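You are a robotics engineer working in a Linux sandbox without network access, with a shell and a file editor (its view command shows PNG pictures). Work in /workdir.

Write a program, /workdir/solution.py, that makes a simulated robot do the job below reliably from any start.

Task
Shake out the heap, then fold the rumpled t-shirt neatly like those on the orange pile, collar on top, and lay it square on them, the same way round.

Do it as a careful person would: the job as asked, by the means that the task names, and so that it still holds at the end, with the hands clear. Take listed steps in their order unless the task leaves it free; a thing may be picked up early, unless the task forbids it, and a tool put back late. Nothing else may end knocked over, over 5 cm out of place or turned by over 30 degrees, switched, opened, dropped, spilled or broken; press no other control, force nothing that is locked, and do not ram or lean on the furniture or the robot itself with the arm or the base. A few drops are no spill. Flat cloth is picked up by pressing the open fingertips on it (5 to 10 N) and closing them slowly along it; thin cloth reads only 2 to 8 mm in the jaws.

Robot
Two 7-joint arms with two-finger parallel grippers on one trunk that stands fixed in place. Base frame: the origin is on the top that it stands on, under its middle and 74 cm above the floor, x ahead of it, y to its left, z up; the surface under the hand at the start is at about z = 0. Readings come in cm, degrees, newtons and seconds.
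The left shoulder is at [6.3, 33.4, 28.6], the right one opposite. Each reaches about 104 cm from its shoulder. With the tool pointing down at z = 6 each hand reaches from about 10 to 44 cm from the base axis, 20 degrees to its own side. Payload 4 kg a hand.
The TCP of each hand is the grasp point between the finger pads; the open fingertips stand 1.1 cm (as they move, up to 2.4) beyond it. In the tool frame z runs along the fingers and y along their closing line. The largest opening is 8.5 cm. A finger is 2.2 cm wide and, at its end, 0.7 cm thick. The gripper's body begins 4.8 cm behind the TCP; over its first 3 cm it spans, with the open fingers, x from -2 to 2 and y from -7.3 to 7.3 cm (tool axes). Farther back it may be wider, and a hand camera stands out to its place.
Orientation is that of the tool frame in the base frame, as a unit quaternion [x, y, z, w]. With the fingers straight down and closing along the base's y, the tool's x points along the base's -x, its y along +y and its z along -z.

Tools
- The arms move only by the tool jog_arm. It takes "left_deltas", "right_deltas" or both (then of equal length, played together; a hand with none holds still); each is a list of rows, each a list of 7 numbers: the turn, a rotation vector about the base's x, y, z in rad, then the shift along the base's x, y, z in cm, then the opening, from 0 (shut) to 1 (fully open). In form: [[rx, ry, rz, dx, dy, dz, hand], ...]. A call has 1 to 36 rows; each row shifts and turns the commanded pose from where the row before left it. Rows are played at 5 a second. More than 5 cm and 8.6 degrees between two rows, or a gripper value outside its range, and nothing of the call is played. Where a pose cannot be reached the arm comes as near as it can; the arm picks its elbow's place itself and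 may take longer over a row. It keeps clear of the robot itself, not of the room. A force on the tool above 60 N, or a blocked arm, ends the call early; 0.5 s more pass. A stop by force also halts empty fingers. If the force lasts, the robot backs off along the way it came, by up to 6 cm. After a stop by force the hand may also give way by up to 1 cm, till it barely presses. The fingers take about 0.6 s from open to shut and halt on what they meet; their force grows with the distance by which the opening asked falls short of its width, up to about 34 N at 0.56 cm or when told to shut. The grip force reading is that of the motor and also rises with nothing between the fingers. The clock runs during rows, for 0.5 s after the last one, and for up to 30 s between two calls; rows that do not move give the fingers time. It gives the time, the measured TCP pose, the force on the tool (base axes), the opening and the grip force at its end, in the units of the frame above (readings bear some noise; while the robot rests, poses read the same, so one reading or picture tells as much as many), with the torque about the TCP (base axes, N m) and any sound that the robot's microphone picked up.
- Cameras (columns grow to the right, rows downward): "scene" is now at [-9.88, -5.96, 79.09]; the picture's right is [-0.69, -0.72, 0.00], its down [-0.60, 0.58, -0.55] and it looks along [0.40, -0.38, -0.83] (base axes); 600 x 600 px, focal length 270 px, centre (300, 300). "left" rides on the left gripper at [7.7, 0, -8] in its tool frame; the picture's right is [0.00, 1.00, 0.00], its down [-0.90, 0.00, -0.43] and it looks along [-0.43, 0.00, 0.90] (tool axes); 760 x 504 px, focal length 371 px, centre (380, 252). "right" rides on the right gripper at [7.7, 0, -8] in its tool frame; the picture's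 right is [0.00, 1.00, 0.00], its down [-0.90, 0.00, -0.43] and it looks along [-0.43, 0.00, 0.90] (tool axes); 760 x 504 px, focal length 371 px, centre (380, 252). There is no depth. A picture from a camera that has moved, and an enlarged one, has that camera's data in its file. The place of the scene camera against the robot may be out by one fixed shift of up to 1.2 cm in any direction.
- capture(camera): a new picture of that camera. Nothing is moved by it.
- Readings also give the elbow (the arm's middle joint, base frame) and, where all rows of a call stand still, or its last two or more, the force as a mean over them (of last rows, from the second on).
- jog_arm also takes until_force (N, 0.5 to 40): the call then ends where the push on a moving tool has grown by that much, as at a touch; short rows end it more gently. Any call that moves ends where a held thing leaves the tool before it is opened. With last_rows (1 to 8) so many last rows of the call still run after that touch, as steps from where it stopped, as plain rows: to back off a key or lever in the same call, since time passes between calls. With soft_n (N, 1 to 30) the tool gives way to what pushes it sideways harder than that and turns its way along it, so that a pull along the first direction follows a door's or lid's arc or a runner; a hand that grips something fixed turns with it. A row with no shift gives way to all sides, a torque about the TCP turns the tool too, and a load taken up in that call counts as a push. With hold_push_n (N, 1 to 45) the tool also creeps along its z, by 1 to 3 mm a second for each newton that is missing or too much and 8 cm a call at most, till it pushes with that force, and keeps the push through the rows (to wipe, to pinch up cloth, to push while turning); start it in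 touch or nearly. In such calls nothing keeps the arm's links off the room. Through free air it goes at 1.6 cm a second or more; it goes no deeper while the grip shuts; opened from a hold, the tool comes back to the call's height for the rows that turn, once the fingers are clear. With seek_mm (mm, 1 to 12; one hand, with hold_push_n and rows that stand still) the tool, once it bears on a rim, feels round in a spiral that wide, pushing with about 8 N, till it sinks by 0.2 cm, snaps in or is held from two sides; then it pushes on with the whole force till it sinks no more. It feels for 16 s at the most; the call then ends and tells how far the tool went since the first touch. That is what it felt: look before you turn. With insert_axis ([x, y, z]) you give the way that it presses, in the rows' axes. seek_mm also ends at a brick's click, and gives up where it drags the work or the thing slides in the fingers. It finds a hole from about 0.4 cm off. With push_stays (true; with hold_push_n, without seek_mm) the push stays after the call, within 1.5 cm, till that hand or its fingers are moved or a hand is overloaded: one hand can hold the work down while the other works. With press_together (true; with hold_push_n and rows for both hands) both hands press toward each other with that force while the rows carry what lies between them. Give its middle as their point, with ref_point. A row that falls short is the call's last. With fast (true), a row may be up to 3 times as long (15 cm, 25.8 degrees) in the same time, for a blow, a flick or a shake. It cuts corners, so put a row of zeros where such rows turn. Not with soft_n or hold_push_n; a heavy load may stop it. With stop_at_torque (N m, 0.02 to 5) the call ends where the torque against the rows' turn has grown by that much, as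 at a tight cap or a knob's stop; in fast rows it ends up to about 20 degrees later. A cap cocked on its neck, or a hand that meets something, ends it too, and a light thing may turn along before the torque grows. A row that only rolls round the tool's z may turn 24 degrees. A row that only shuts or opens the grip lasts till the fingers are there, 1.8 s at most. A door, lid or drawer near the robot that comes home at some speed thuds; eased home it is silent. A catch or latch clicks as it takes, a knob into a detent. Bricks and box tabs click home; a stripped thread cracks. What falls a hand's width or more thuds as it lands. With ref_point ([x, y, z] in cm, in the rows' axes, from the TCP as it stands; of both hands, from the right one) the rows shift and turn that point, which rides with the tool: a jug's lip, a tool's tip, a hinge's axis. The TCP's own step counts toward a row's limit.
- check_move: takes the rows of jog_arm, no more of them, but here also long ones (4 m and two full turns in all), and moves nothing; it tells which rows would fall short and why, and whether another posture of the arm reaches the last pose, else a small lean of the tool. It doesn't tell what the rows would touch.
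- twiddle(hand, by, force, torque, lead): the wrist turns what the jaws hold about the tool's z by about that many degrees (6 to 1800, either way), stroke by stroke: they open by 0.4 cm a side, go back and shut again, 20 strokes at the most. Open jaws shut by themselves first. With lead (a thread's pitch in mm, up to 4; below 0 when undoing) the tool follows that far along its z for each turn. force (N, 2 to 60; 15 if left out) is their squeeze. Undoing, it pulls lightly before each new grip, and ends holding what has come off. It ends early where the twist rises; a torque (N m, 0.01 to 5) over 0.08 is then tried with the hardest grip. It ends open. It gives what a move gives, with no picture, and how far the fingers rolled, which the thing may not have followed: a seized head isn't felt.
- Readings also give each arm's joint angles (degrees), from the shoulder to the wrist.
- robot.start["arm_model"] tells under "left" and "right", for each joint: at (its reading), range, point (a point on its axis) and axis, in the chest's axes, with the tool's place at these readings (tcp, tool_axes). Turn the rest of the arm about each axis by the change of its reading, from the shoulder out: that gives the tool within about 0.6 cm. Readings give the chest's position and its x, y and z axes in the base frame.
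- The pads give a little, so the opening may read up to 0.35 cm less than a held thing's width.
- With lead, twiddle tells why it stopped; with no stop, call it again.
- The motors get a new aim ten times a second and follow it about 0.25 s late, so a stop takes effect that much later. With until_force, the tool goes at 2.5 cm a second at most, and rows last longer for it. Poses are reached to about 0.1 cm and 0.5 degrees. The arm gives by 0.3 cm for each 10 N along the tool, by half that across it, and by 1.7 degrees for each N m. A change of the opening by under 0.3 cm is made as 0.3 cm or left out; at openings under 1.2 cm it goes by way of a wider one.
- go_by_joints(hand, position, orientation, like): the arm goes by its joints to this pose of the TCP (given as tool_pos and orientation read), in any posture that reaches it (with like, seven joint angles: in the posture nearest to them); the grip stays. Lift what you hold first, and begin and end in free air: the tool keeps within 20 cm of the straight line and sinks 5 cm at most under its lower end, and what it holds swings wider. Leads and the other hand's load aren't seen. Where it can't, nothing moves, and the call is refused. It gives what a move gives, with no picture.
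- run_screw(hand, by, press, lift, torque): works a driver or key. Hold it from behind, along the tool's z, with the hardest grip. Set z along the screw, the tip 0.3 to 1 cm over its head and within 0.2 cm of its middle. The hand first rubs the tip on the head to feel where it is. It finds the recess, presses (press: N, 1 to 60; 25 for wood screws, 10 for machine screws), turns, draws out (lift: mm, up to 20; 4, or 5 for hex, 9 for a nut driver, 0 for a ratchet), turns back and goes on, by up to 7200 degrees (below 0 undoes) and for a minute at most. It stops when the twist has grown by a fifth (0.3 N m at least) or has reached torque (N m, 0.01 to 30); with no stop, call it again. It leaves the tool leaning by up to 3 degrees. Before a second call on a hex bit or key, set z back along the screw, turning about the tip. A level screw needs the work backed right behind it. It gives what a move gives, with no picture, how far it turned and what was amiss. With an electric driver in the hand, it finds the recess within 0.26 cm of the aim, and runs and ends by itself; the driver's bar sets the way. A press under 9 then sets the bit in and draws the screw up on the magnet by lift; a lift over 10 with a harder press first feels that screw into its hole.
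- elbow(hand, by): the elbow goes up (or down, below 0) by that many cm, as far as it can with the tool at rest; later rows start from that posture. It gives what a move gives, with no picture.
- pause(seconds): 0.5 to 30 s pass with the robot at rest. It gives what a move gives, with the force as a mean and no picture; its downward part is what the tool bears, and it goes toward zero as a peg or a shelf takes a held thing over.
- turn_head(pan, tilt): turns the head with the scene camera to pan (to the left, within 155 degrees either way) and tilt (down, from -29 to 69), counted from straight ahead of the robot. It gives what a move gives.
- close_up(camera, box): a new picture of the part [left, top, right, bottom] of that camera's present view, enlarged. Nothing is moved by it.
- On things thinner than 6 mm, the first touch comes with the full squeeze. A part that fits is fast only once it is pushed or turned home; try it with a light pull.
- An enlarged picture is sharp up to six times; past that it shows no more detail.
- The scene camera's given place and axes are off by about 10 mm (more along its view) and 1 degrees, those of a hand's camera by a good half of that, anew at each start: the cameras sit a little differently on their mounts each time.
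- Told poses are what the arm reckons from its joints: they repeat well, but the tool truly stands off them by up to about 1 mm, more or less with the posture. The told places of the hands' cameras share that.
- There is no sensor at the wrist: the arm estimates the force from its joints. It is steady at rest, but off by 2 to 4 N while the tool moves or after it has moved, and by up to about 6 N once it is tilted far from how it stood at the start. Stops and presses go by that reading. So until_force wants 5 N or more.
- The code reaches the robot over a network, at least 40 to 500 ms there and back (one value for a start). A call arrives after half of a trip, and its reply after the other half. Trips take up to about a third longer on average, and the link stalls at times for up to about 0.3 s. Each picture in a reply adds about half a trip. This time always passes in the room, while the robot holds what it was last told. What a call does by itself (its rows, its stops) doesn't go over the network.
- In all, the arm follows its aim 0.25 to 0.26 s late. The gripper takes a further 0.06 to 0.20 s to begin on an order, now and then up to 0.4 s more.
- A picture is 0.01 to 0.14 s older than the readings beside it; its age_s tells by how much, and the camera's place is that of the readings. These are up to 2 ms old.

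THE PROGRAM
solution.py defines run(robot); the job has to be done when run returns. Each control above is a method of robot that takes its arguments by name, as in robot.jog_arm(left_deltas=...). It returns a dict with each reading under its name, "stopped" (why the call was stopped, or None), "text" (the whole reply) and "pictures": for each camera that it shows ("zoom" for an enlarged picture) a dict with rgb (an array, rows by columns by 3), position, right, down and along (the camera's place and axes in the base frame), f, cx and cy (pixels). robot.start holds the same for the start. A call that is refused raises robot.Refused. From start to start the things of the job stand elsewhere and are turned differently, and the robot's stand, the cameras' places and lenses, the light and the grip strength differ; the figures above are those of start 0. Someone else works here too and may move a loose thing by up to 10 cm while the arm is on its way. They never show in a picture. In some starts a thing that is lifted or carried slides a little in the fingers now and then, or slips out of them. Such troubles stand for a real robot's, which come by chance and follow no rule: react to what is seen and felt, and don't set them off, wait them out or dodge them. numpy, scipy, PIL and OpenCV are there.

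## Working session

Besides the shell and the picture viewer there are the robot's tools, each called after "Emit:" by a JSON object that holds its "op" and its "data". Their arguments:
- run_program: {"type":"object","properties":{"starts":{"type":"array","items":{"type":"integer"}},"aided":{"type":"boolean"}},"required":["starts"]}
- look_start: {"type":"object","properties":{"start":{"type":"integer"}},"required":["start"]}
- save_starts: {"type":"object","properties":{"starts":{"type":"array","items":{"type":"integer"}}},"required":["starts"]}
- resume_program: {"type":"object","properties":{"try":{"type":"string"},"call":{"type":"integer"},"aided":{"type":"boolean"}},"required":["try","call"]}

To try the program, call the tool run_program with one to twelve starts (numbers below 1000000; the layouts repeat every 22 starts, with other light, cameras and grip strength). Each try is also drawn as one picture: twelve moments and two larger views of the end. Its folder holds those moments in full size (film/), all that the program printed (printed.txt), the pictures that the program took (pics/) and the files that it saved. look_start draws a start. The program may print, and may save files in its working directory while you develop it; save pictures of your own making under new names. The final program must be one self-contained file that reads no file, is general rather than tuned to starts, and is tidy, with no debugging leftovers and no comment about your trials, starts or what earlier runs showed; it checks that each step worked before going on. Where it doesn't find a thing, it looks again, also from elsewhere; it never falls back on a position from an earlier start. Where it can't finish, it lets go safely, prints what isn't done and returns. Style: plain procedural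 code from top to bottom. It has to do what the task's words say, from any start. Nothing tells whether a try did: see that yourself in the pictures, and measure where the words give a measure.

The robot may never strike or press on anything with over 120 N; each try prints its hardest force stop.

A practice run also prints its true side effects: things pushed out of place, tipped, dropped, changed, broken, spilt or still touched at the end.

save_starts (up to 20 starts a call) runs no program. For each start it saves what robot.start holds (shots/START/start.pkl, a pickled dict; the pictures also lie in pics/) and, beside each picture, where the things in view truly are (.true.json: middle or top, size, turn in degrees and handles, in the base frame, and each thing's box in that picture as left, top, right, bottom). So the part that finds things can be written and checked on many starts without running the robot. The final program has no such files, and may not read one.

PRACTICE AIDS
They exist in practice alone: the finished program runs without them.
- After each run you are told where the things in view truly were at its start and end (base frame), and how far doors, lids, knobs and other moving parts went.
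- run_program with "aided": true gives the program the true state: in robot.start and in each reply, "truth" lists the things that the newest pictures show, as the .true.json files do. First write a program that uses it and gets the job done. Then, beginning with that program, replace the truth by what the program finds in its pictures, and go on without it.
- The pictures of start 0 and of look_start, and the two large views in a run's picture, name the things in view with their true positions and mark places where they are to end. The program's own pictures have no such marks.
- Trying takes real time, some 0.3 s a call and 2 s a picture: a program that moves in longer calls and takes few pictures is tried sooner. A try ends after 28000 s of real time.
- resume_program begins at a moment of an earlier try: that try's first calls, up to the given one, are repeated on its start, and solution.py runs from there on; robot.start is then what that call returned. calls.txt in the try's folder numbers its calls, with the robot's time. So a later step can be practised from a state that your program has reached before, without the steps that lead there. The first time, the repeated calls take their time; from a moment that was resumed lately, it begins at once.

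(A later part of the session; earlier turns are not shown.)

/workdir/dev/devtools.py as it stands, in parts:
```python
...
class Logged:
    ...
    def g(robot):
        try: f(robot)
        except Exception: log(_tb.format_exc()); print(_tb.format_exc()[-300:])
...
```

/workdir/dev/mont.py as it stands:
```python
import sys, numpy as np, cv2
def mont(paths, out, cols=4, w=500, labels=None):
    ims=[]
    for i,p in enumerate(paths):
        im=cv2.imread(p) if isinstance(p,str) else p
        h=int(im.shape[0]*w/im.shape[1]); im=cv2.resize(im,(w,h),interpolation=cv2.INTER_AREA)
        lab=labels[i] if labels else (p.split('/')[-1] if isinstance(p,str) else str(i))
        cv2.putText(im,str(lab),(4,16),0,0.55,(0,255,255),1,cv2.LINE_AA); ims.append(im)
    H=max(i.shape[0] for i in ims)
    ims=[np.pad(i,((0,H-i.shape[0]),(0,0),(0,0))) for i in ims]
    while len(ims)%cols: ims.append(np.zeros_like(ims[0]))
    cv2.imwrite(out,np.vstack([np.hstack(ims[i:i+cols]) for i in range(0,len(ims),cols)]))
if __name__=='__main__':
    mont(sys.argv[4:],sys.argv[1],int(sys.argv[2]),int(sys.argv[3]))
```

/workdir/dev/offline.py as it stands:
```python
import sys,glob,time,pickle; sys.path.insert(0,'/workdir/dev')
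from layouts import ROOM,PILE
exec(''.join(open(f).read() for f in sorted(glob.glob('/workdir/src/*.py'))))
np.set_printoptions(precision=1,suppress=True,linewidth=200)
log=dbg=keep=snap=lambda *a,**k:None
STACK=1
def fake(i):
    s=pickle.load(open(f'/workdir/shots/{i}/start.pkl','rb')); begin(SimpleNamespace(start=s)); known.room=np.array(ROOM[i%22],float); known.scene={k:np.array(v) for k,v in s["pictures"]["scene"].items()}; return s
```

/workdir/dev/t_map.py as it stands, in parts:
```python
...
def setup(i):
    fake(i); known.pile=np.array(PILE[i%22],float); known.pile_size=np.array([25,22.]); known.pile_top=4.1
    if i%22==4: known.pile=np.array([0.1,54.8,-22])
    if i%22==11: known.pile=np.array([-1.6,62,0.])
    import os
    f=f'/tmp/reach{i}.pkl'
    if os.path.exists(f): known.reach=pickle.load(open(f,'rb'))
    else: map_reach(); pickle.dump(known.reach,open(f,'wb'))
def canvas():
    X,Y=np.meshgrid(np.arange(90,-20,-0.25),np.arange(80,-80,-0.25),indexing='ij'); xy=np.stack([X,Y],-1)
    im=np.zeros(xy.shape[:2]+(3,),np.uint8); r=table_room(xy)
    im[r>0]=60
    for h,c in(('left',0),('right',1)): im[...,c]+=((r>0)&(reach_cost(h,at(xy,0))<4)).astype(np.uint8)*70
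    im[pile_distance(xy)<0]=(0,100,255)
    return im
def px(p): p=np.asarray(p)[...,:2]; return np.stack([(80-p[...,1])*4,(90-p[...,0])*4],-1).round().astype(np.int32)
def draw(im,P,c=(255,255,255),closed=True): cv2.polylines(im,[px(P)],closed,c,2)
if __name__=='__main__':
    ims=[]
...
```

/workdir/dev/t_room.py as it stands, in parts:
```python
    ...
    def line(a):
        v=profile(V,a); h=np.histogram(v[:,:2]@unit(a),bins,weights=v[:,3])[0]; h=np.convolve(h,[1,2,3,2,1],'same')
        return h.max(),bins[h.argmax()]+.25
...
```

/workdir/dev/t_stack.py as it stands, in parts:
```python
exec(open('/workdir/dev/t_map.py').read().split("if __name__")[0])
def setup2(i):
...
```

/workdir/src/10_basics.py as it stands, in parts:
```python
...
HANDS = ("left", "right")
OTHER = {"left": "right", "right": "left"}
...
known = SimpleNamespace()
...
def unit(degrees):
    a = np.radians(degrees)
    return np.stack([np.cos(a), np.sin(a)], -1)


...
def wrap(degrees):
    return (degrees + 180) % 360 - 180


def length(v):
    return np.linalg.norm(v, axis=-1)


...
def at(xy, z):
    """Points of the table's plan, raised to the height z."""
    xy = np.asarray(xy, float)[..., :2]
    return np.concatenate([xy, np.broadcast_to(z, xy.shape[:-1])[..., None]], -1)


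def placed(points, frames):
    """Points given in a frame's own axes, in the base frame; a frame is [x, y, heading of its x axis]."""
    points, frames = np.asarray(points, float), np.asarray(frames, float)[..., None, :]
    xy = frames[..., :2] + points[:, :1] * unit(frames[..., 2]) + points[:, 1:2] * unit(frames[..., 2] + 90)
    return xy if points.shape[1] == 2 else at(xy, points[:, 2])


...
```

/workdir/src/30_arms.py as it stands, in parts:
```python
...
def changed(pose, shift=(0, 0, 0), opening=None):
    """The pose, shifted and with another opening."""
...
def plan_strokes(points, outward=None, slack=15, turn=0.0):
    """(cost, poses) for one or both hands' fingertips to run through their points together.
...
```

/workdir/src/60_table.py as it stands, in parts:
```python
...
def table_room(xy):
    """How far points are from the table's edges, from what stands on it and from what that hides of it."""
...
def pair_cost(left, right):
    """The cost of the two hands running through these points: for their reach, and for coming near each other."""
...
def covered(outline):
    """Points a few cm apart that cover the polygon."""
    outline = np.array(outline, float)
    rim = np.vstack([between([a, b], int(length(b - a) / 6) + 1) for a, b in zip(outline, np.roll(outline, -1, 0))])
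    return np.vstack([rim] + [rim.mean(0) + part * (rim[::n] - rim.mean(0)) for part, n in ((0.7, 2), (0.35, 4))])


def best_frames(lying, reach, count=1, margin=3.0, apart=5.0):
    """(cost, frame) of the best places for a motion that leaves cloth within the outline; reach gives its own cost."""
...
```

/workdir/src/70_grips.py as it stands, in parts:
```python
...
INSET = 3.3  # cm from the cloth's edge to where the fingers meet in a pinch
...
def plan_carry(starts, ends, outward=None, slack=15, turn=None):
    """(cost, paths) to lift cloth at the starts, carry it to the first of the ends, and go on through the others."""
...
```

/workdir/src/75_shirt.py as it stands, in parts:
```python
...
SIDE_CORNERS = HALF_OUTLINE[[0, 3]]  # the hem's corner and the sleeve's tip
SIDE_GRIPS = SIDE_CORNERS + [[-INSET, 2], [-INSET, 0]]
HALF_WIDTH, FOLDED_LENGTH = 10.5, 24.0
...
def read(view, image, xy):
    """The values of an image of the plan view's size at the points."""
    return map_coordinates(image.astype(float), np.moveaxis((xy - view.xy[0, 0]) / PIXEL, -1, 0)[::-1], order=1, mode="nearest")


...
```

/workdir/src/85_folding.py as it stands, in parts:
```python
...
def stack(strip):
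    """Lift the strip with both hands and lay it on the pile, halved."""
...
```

View /workdir/view/m.png

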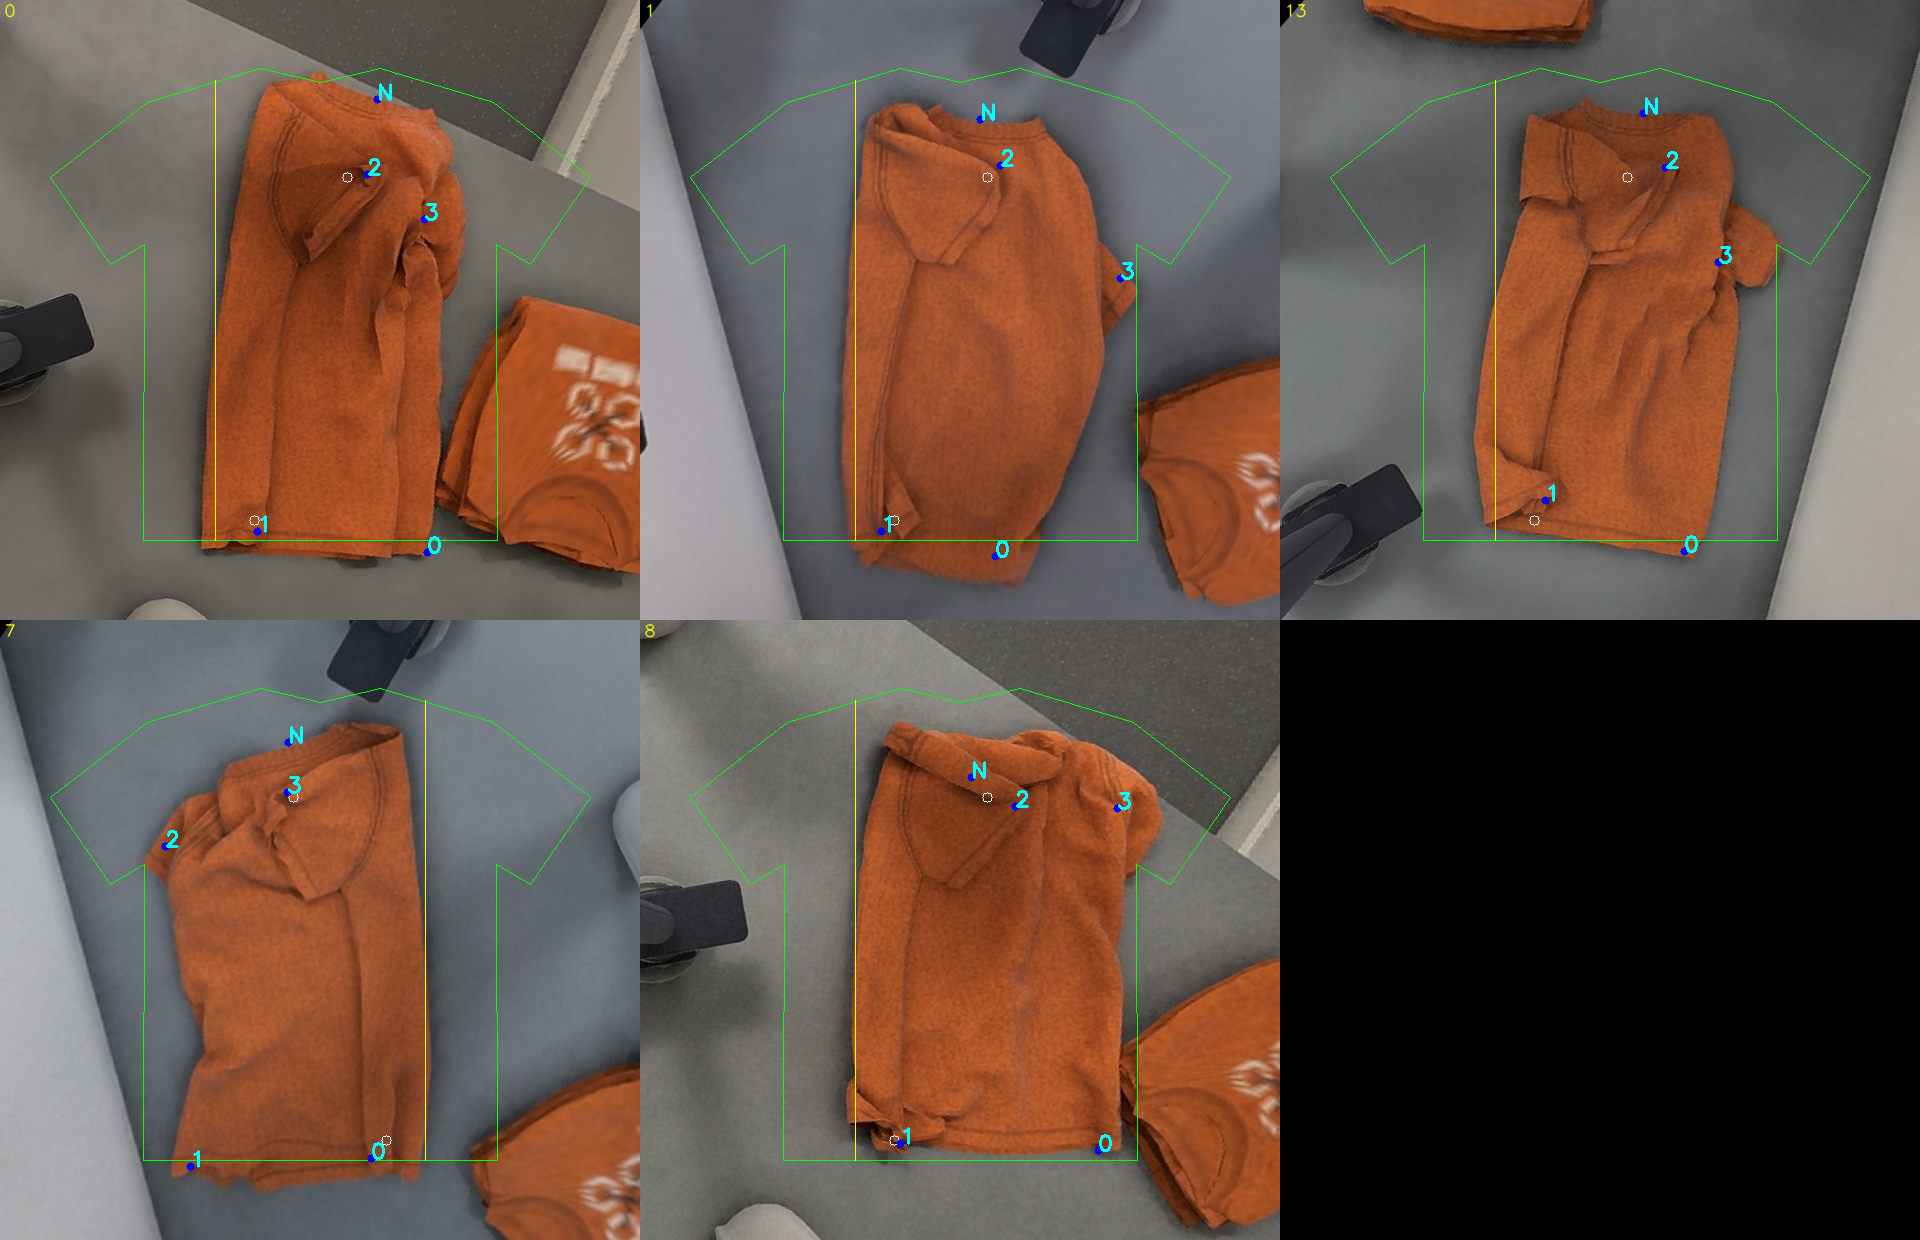

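```bash
cd /workdir; cp src/85_folding.py dev/old2_85_folding.py; cp src/75_shirt.py dev/old2_75_shirt.py; cp src/80_opening.py dev/old2_80_opening.py; cat dev/layouts.py | cut -c1-900; cat > /tmp/pts.py <<'E'
SIDE_SPAN = length(SIDE_GRIPS[1] - SIDE_GRIPS[0])
END_GRIP = 8.4
TILT=7
def by_hand(pair, first_hand):
    return dict(zip((first_hand, OTHER[first_hand]), pair))
def over(start, crease, land):
    """The points over which a held point goes to its mirror image beyond a point of the crease."""
    out = np.asarray(start, float)[:2] - crease
    rise = length(out) * np.array([0.55, 0.72, 0.52]) + 1.5
    return at(crease + np.outer([0.65, 0, -0.65, -1], out), np.r_[rise, land])
def first_fold_points(side, span=SIDE_SPAN):
    down, pair = unit(180 - TILT), []
    for grip, part in zip(SIDE_GRIPS, (-0.5, 0.5)):
        heights = np.array([43, 38.5, 32, 19]) - (grip - [HALF_WIDTH, 20]) @ down
        laying = at(grip + np.outer(heights + [-1, 3, 0.5, -1], down), heights)
        flap = grip[0] - HALF_WIDTH
        turning = np.array([[0.3, 9.3]] + [[HALF_WIDTH, 1.5]] * 4) + flap * np.array([[0.45, 0.89], [0.87, 0.5], [0, 0.8], [-0.7, 0.55], [-1, 0]])
        points = np.vstack([laying, np.insert(turning, 1, grip[1], 1)])
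        points[:, 1] += part * (span - SIDE_SPAN - np.linspace(0, 1.5, len(points)))
        pair.append(points * [side, 1, 1])
    return pair
def second_fold_points(side):
    return [np.vstack([at(g,0),at(g,2),over(g,[HALF_WIDTH,g[1]],1.8)])*[-side,1,1] for g in SIDE_GRIPS]
def half_fold_points():
    return [np.vstack([[x,INSET,0],over([x,INSET],[x,23],2.5)]) for x in (END_GRIP,-END_GRIP)]
def stacking_points():
    way=((-12,24),(-11.5,20),(-1.5,11),(5,5),(8,2))
    return [placed([[x,y,known.pile_top+z] for x,z in way],known.pile) for y in (END_GRIP,-END_GRIP)]
LYING=np.array([[10.5,0],[10.5,46],[-6,47.2],[-17.3,43.8],[-27,36.3],[-21,27.6],[-17.7,28],[-17.7,0]])
E
cat > dev/t_seq.py <<'E'
exec(open('/workdir/dev/t_map.py').read().split("if __name__")[0]); exec(open('/tmp/pts.py').read())
def pr(pair,frames,h): return pair_cost(*(placed(p,frames) for p in (pair if h=='left' else pair[::-1])))
def plan(pair,frame,h,outward,slack=15): return plan_strokes({k:placed(p,frame) for k,p in by_hand(pair,h).items()},frame[2]+outward,slack)[0]
ims=[];labs=[]
for i in map(int,sys.argv[1:]):
    setup(i)
    if abs(wrap(known.pile[2]-known.room[0]))>90: known.pile[2]+=180
    known.pile_size=np.array([23,21.]); known.pose={h:changed(known.pose[h],opening=0) for h in HANDS}
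    ends=stacking_points()
    sc={h:plan_strokes(by_hand([e[::-1] for e in ends],h),known.pile[2],0)[0] for h in HANDS}; sh=min(sc,key=sc.get)
    print(i,'pile',known.pile,{h:round(c) for h,c in sc.items()})
    grips=[np.array([[x,43,0]]) for x in (END_GRIP,-END_GRIP)]
    for side in (1,-1):
      for hem in HANDS:
        t=time.time()
        z,b,hf=first_fold_points(side),second_fold_points(side),half_fold_points()
        def reach(fr): return pr([p[[1,3,5,-1]] for p in z],fr,hem)+pr([p[[0,-1]] for p in b],fr,hem)+np.minimum(*(pr([p[[0,-1]] for p in hf],fr,h) for h in HANDS))+pr(grips,fr,sh)
        im=canvas(); out=[]
        for k,(c,f) in enumerate(best_frames(LYING*[side,1],reach,4,1.5,7)):
            cs=[plan([p[::-1] for p in z],f,hem,0),plan(b,f,hem,90+90*side,30),min(plan(hf,f,h,-90,0) for h in HANDS),
                plan_carry({h:placed(p,f)[0] for h,p in by_hand(grips,sh).items()},by_hand(ends,sh),f[2]+90,0)[0]]
            out.append((c+sum(cs),c,f,cs,table_room(placed(covered(LYING*[side,1]),f)).min()))
        tot,c,f,cs,room=min(out,key=lambda o:o[0]); draw(im,placed(LYING*[side,1],f)); draw(im,placed([[0,0],[12,0]],known.pile),(0,0,0))
        print('  ',side,hem[0],round(c),f.round(),np.round(cs),'room',round(room,1),[round(o[0]) for o in out],round(time.time()-t)); ims.append(im); labs.append(f'{i} {side}{hem[0]} {tot:.0f}')
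mont(ims,'/workdir/view/m.png',4,420,labs)
E
python3 dev/t_seq.py 0 8 1 7 13
```

```text
import json,numpy as np,pickle,sys
sys.path.insert(0,'/workdir/dev')
ROOM={0:(225,30.2,84.2),1:(315,47.8,70.2),2:(315,44.8,79.8),3:(315,45.8,70.2),4:(0,50.2,78),5:(315,46.8,80.8),6:(315,45,79.2),7:(315,41.2,80.2),8:(225,30.5,84),9:(315,42.8,79.8),10:(315,44.8,77.2),11:(0,50.2,78.8),12:(315,45.8,70.2),13:(315,44.8,79.8),14:(225,30.2,84.2),15:(315,44.2,78.8),16:(315,44.8,79.8),17:(315,45.2,75.2),18:(225,30,84.2),19:(315,45.2,79.8),20:(315,45,80.2),21:(315,45.2,79.2)}
PILE={}
for i in range(22):
    for c in('scene','left','right'):
        for t in json.load(open(f'/workdir/shots/{i}/pics/000_{c}.true.json'))['things']:
            if 'folded' in t['name'] and t['centre'][2]>2: PILE[i]=(*t['centre'][:2],t['yaw']+90)
PILE.setdefault(4,(0,60,-12)); PILE.setdefault(11,(-1,63,0))
0 pile [ 49.7 -25.7 232. ] {'left': 796, 'right': 4}
   1 l 50 [ 14.  19. 210.] [47.  6. 24. 53.] room -1.5 [180, 563, 386, 240] 3
   1 r 38 [ 15. -22. 300.] [ 24.  11. 114.   8.] room -2.4 [195, 549, 683, 221] 3
   -1 l 98 [ 15.  20. 240.] [225.  13. 104.  22.] room -6.4 [1527, 461, 1976, 1157] 4
   -1 r 34 [ 15. -23. 320.] [30.  6. 79. 11.] room -3.7 [161, 193, 727, 722] 3
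8 pile [ 54.9 -25.  204. ] {'left': 1214, 'right': 6}
   1 l 31 [ 16.  17. 210.] [45.  4. 24. 41.] room -2.4 [144, 1282, 318, 563] 3
   1 r 37 [ 15. -22. 300.] [ 24.  11. 114.  10.] room -2.7 [197, 682, 579, 6247] 4
   -1 l 69 [ 15.  18. 240.] [216.  15. 106.  21.] room -5.3 [1515, 428, 903, 2048] 4
   -1 r 31 [ 15. -23. 320.] [30. 16. 79. 17.] room -2.6 [173, 197, 632, 391] 4
1 pile [ 32.7  38.8 -41. ] {'left': 23, 'right': 1024}
   1 l 59 [ 15.  19. 220.] [ 35.  30.  42. 500.] room -1.7 [2160, 667, 1521, 1316] 4
   1 r 18 [57.  4. 70.] [ 59.   9.  42. 300.] room 0.4 [428, 1265, 1344, 1168] 4
   -1 l 17 [ 55.  16. 110.] [ 30.  13.  18. 150.] room -1.3 [567, 259, 229, 1168] 4
   -1 r 56 [ 51. -15.  50.] [ 40.  16. 557.  61.] room -2.0 [1793, 729, 990, 838] 4
7 pile [ 38.9  46.  -29. ] {'left': 20, 'right': 1019}
   1 l 136 [59. 14. 70.] [ 67. 110.  80. 322.] room 0.9 [2506, 1383, 716, 1336] 4
   1 r 77 [ 15.  -5. 310.] [ 47.  31. 220. 180.] room -1.7 [773, 554, 2052, 829] 4
   -1 l 29 [ 59.  22. 110.] [ 62.  15. 400.  41.] room -2.0 [725, 546, 854, 930] 4
   -1 r 101 [51.  0. 60.] [ 49.  32. 159. 274.] room -4.3 [614, 1146, 2021, 1147] 3
13 pile [ 42.2  43.3 -32. ] {'left': 21, 'right': 1189}
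   1 l 90 [ 21.  24. 230.] [  25.  120.   32. 1296.] room -0.7 [1914, 1955, 1563, 2798] 2
   1 r 30 [62.  7. 60.] [ 27.   8. 136. 201.] room 0.3 [402, 483, 607, 2786] 2
   -1 l 23 [ 60.  21. 120.] [ 34.  36. 175.  43.] room -2.7 [444, 906, 311, 427] 3
   -1 r 40 [53. -4. 60.] [ 36.  30. 213. 140.] room -2.4 [460, 830, 1910, 1113] 3
```

View /workdir/view/m.png

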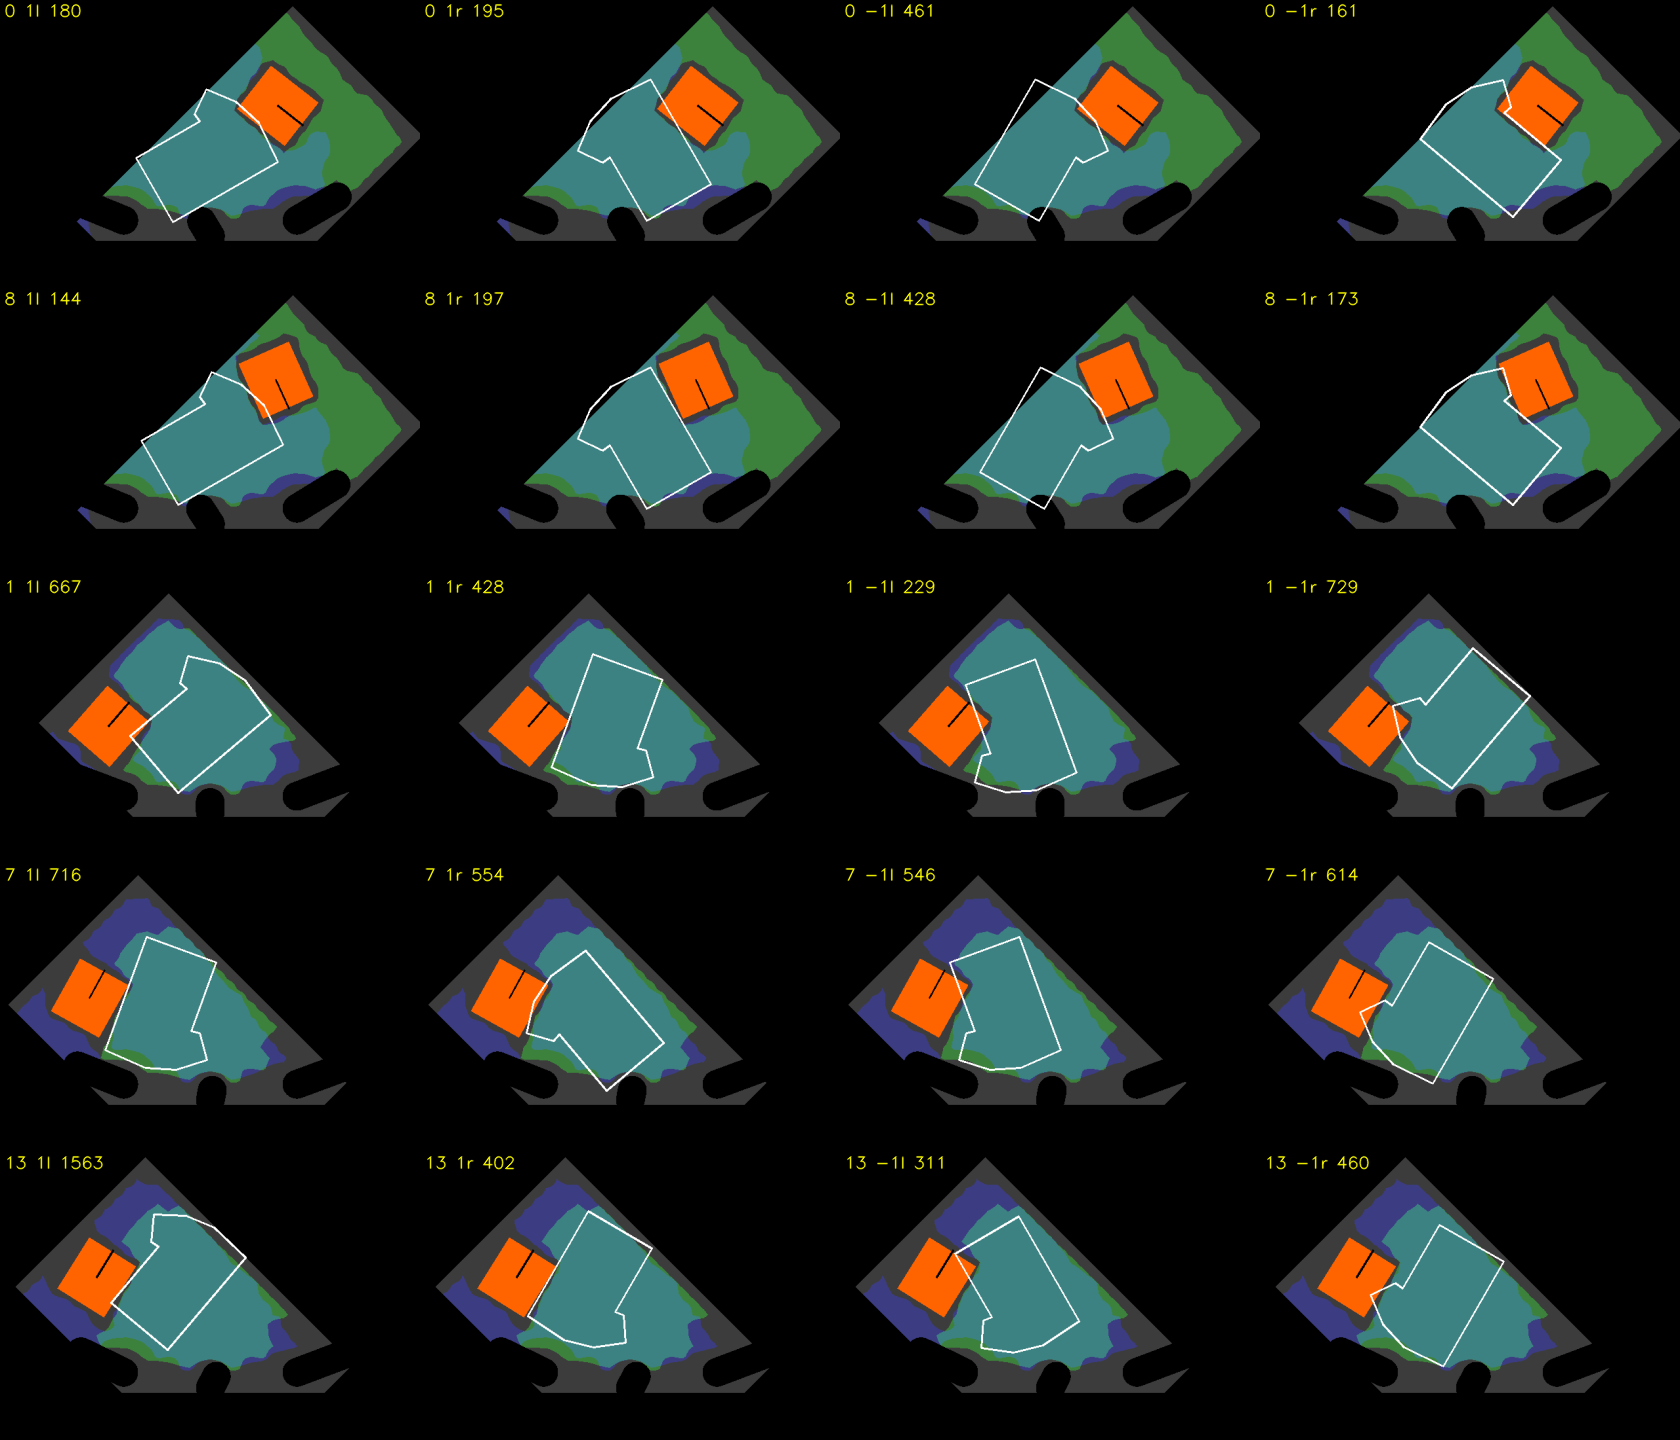

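```bash
cd /workdir; cat > dev/t_close.py <<'E'
exec(open('/workdir/dev/t_map.py').read().split("if __name__")[0]); exec(open('/tmp/pts.py').read())
ims=[];labs=[]
for i in map(int,sys.argv[2:]):
    setup(i); known.pile_size=np.array([23,21.]); known.pose={h:changed(known.pose[h],opening=0) for h in HANDS}
    for slack in (0,45):
        im=cv2.resize(canvas()//2,None,fx=1.5,fy=1.5); t=time.time()
        for x in range(8,80,8):
          for y in range(-48,56,8):
            if table_room([x,y])<5: continue
            for a in range(-90,90,30):   # a: from the right hand to the left hand, less 90
                d=8.2*unit(a+90); P={'left':at([[x,y]+d]*2,[0,6]),'right':at([[x,y]-d]*2,[0,6])}
                if table_room(np.array([x,y]+d))<2 or table_room(np.array([x,y]-d))<2: continue
                if pair_cost(P['left'],P['right'])>60: c=999
                else: c=plan_strokes(P,a,slack)[0]
                col=(0,255,0) if c<15 else (0,255,255) if c<40 else (0,120,255) if c<100 else None
                if col: cv2.line(im,tuple((px([x,y]+d*0.4)*1.5).astype(int).tolist()),tuple((px([x,y]-d*0.4)*1.5).astype(int).tolist()),col,2)
        ims.append(im); labs.append(f'{i} slack {slack}'); print(i,slack,time.time()-t,flush=True)
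mont(ims,sys.argv[1],2,900,labs)
E
(python3 dev/t_close.py /tmp/a.png 7 &  python3 dev/t_close.py /tmp/b.png 0 ; wait); python3 -c "
import cv2,numpy as np
cv2.imwrite('/workdir/view/m.png',np.vstack([cv2.imread('/tmp/a.png'),cv2.imread('/tmp/b.png')]))"
```

```text
0 0 2.464956045150757
7 0 2.5452795028686523
0 45 6.215954065322876
7 45 7.7941203117370605
```

View /workdir/view/m.png

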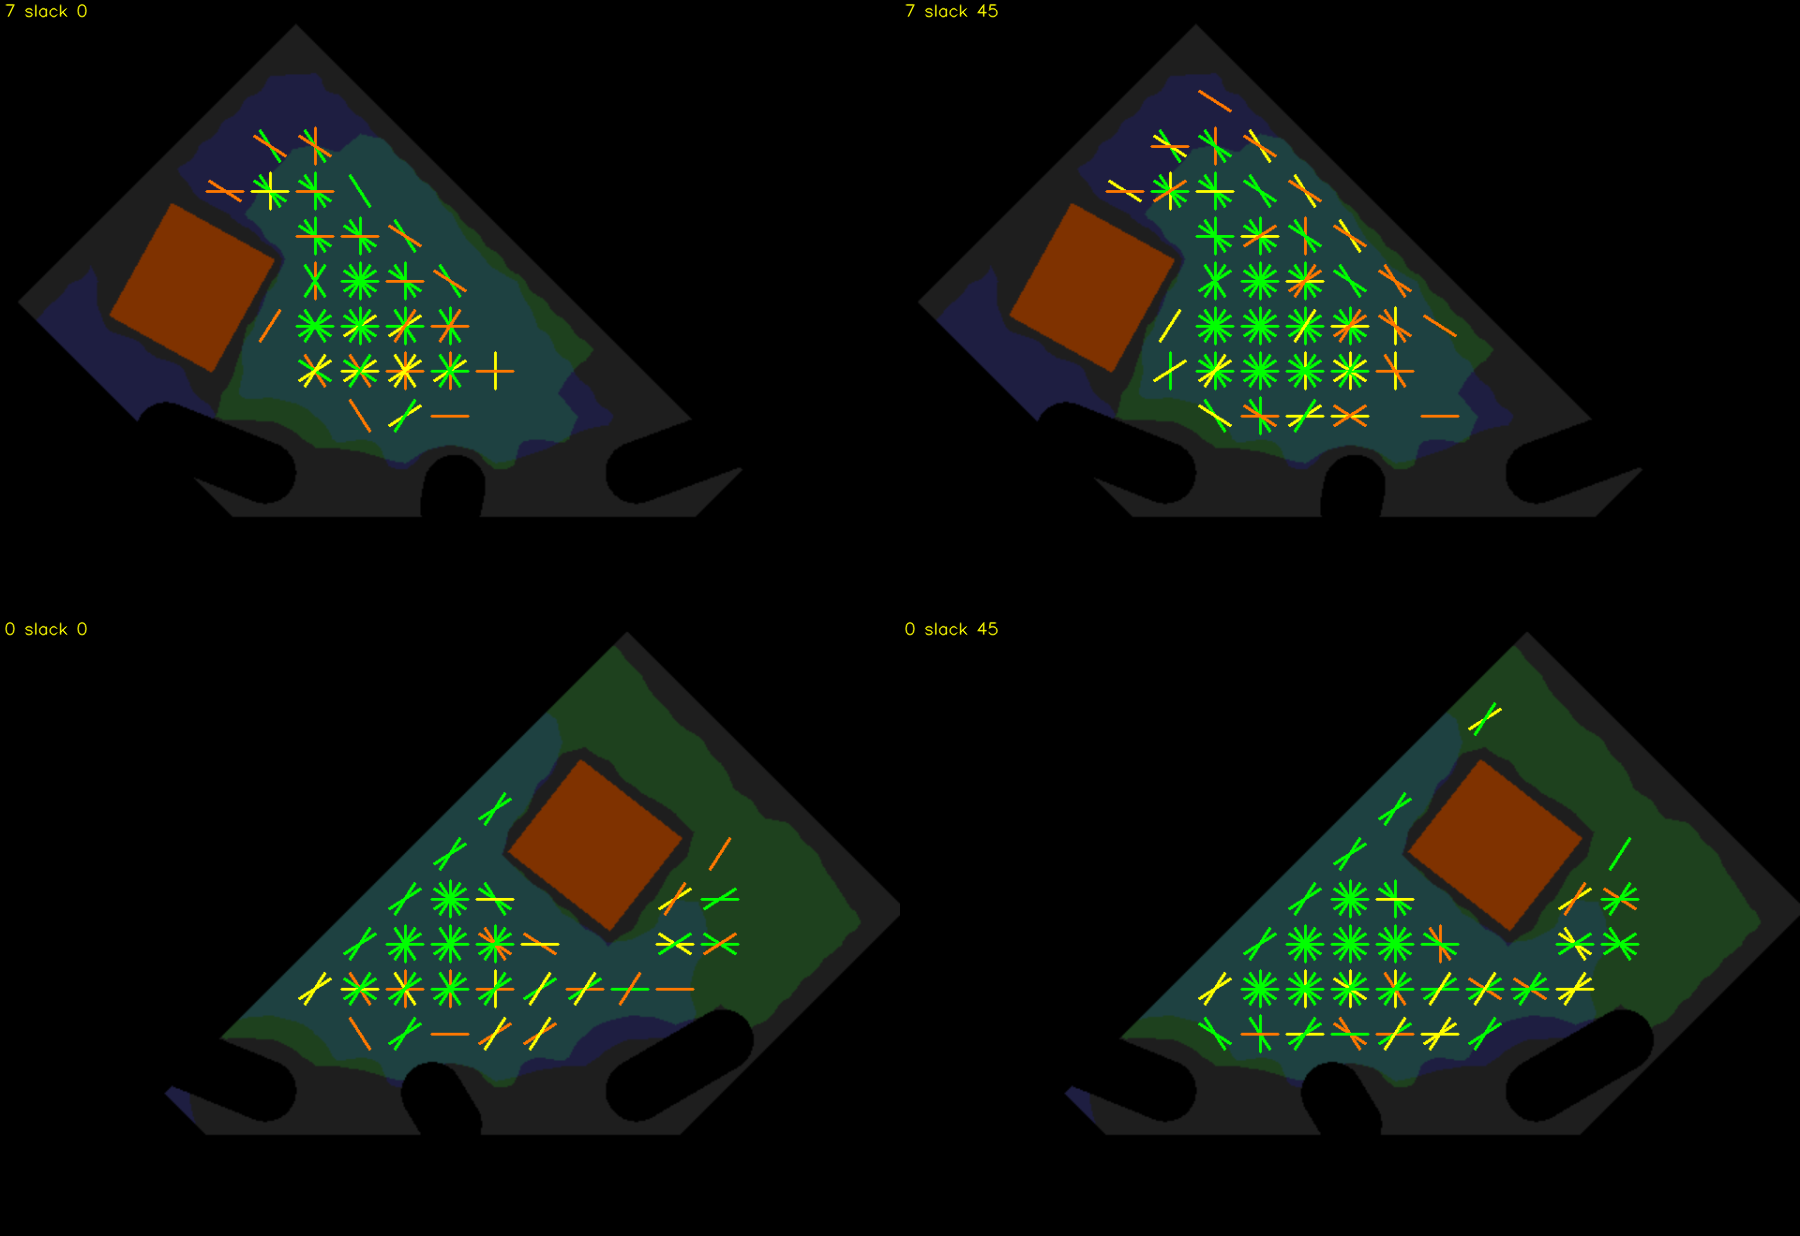

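```bash
cd /workdir; cat > dev/t_seq.py <<'E'
exec(open('/workdir/dev/t_map.py').read().split("if __name__")[0]); exec(open('/tmp/pts.py').read())
def pr(pair,frames,h): return pair_cost(*(placed(p,frames) for p in (pair if h=='left' else pair[::-1])))
def plan(pair,frame,h,outward,slack=15): return plan_strokes({k:placed(p,frame) for k,p in by_hand(pair,h).items()},frame[2]+outward,slack)[0]
ims=[];labs=[]
STRIP=np.array([[10.5,0],[10.5,46],[-10.5,46],[-10.5,0]])
for i in map(int,sys.argv[2:]):
    setup(i)
    if abs(wrap(known.pile[2]-known.room[0]))>90: known.pile[2]+=180
    known.pile_size=np.array([23,21.]); known.pose={h:changed(known.pose[h],opening=0) for h in HANDS}
    ends=stacking_points()
    sc={h:plan_strokes(by_hand([e[::-1] for e in ends],h),known.pile[2],0)[0] for h in HANDS}; sh=min(sc,key=sc.get)
    grips=[np.array([[x,43,0]]) for x in (END_GRIP,-END_GRIP)]; hf=half_fold_points()
    t=time.time()
    spots=np.stack(np.meshgrid(np.arange(0,80,2.0),np.arange(-60,60,2.0),np.arange(0,360,5.0)),-1).reshape(-1,3)
    spots=spots[table_room(spots)>8]; spots=spots[table_room(placed(STRIP,spots)).min(1)>0]; spots=spots[table_room(placed(covered(STRIP),spots)).min(1)>0]
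    c=np.minimum(*(pr([p[[0,-1]] for p in hf],spots,h) for h in HANDS))+pr(grips,spots,sh); spots=spots[c<60]; print(i,sh,len(spots),time.time()-t)
    for side in (1,-1):
      for hem in HANDS:
        t=time.time()
        z,b=first_fold_points(side),second_fold_points(side)
        room=table_room(placed(covered(LYING*[side,1]),spots)); corner=table_room(placed(SIDE_CORNERS*[-side,1],spots))
        space=1.0*np.maximum(-room,0).sum(1)+3*(np.maximum(3-corner,0)**2).sum(1)+2*np.maximum(2-table_room(placed(covered(STRIP),spots)).min(1),0)**2
        rough=pr([p[[1,3,5,-1]] for p in z],spots,hem)+pr([p[[0,-1]] for p in b],spots,hem)+space
        out=[]
        for k in np.argsort(rough)[:150]:
            f=spots[k]; cs=[plan([p[[0,0]] for p in grips],f,sh,90,15)]; best=min([o[0] for o in out]+[600])
            if sum(cs)+rough[k]>best: continue
            cs.append(min(plan([p[[0,2,-1]] for p in hf],f,h,-90,45) for h in HANDS))
            if sum(cs)+rough[k]>best: continue
            cs+=[plan([p[[0,3,-1]] for p in b],f,hem,90+90*side,30),plan([p[[-1,5,3,1]] for p in z],f,hem,0)]
            out.append((space[k]+sum(cs),space[k],f,cs,room[k].min()))
        im=canvas(); tot=999
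        if out:
            tot,c,f,cs,room=min(out,key=lambda o:o[0]); draw(im,placed(LYING*[side,1],f)); draw(im,placed([[0,0],[12,0]],known.pile),(0,0,0))
            print('  ',i,side,hem[0],round(c),f.round(),np.round(cs),'room',round(room,1),len(out),round(time.time()-t),'carry',round(plan_carry({h:placed(p,f)[0] for h,p in by_hand(grips,sh).items()},by_hand(ends,sh),f[2]+90,15)[0]),flush=True)
        ims.append(im); labs.append(f'{i} {side}{hem[0]} {tot:.0f}')
mont(ims,sys.argv[1],4,420,labs)
E
(python3 dev/t_seq.py /tmp/a.png 0 8 1 > /tmp/a.txt &  python3 dev/t_seq.py /tmp/b.png 7 13 17 > /tmp/b.txt; wait); cat /tmp/a.txt /tmp/b.txt; python3 -c "
import cv2,numpy as np
cv2.imwrite('/workdir/view/m.png',np.vstack([cv2.imread('/tmp/a.png'),cv2.imread('/tmp/b.png')]))"
```

```text
0 right 78 0.4444868564605713
   0 1 l 120 [ 16.  22. 200.] [39. 23.  5. 27.] room -3.1 2 4 carry 49
   0 1 r 5 [ 20. -30. 340.] [  9.  21. 255. 227.] room -1.4 18 11 carry 17
   0 -1 l 21 [ 20. -30. 335.] [  9.  19. 219.  54.] room -4.5 7 7 carry 13
   0 -1 r 21 [ 20. -30. 335.] [ 9. 19.  5. 20.] room -4.5 3 4 carry 13
8 right 346 0.32277870178222656
   8 1 l 114 [ 16.  20. 205.] [32. 20.  5. 37.] room -2.6 1 6 carry 43
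   8 1 r 7 [ 20. -30. 340.] [  9.  21. 255. 212.] room -1.5 42 26 carry 21
   8 -1 l 20 [ 24. -34. 340.] [ 7. 18. 91. 90.] room -4.0 11 13 carry 14
   8 -1 r 21 [ 34. -46.  10.] [ 9. 44.  2. 22.] room -5.1 3 5 carry 23
1 left 2389 0.395615816116333
   1 1 l 44 [ 14.  20. 210.] [143.  36.  13.  41.] room -0.8 4 9 carry 409
   1 1 r 9 [58.  2. 65.] [45. 20.  8. 16.] room 0.1 5 9 carry 62
   1 -1 l 0 [ 60.  18. 115.] [ 8. 16. 10. 21.] room -0.3 33 30 carry 28
   1 -1 r 5 [ 32. -18.  20.] [58. 87.  6. 57.] room -3.5 2 8 carry 78
7 left 1499 0.4427623748779297
   7 1 l 1 [58. 14. 70.] [ 66.  14.  92. 125.] room 1.5 3 14 carry 79
   7 1 r 14 [60. 14. 70.] [ 25.  23.  10. 222.] room 0.5 7 13 carry 46
   7 -1 l 21 [ 64.  32. 125.] [22. 60. 36. 38.] room -3.6 16 35 carry 44
   7 -1 r 16 [ 34. -12.  20.] [202.  48.  12.  35.] room -0.8 1 7 carry 221
13 left 2265 0.31485795974731445
   13 1 l 2 [60. 12. 70.] [19. 15. 30. 86.] room 1.1 7 12 carry 40
   13 1 r 6 [60.  8. 60.] [49. 15.  5. 36.] room 0.3 4 10 carry 62
   13 -1 l 22 [ 58.  18. 115.] [15. 26. 18. 27.] room -2.4 11 26 carry 27
   13 -1 r 40 [ 38. -14.  25.] [69. 51. 12. 32.] room -0.7 3 6 carry 87
17 left 1935 0.19076132774353027
   17 1 l 124 [ 14.  22. 220.] [201.  38.  28.  28.] room -3.3 22 14 carry 509
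   17 -1 l 5 [ 60.  24. 120.] [ 8. 19. 10. 27.] room -2.8 26 27 carry 37
   17 -1 r 15 [ 36. -16.  25.] [ 68. 149.   6.  75.] room -4.0 1 9 carry 74
```

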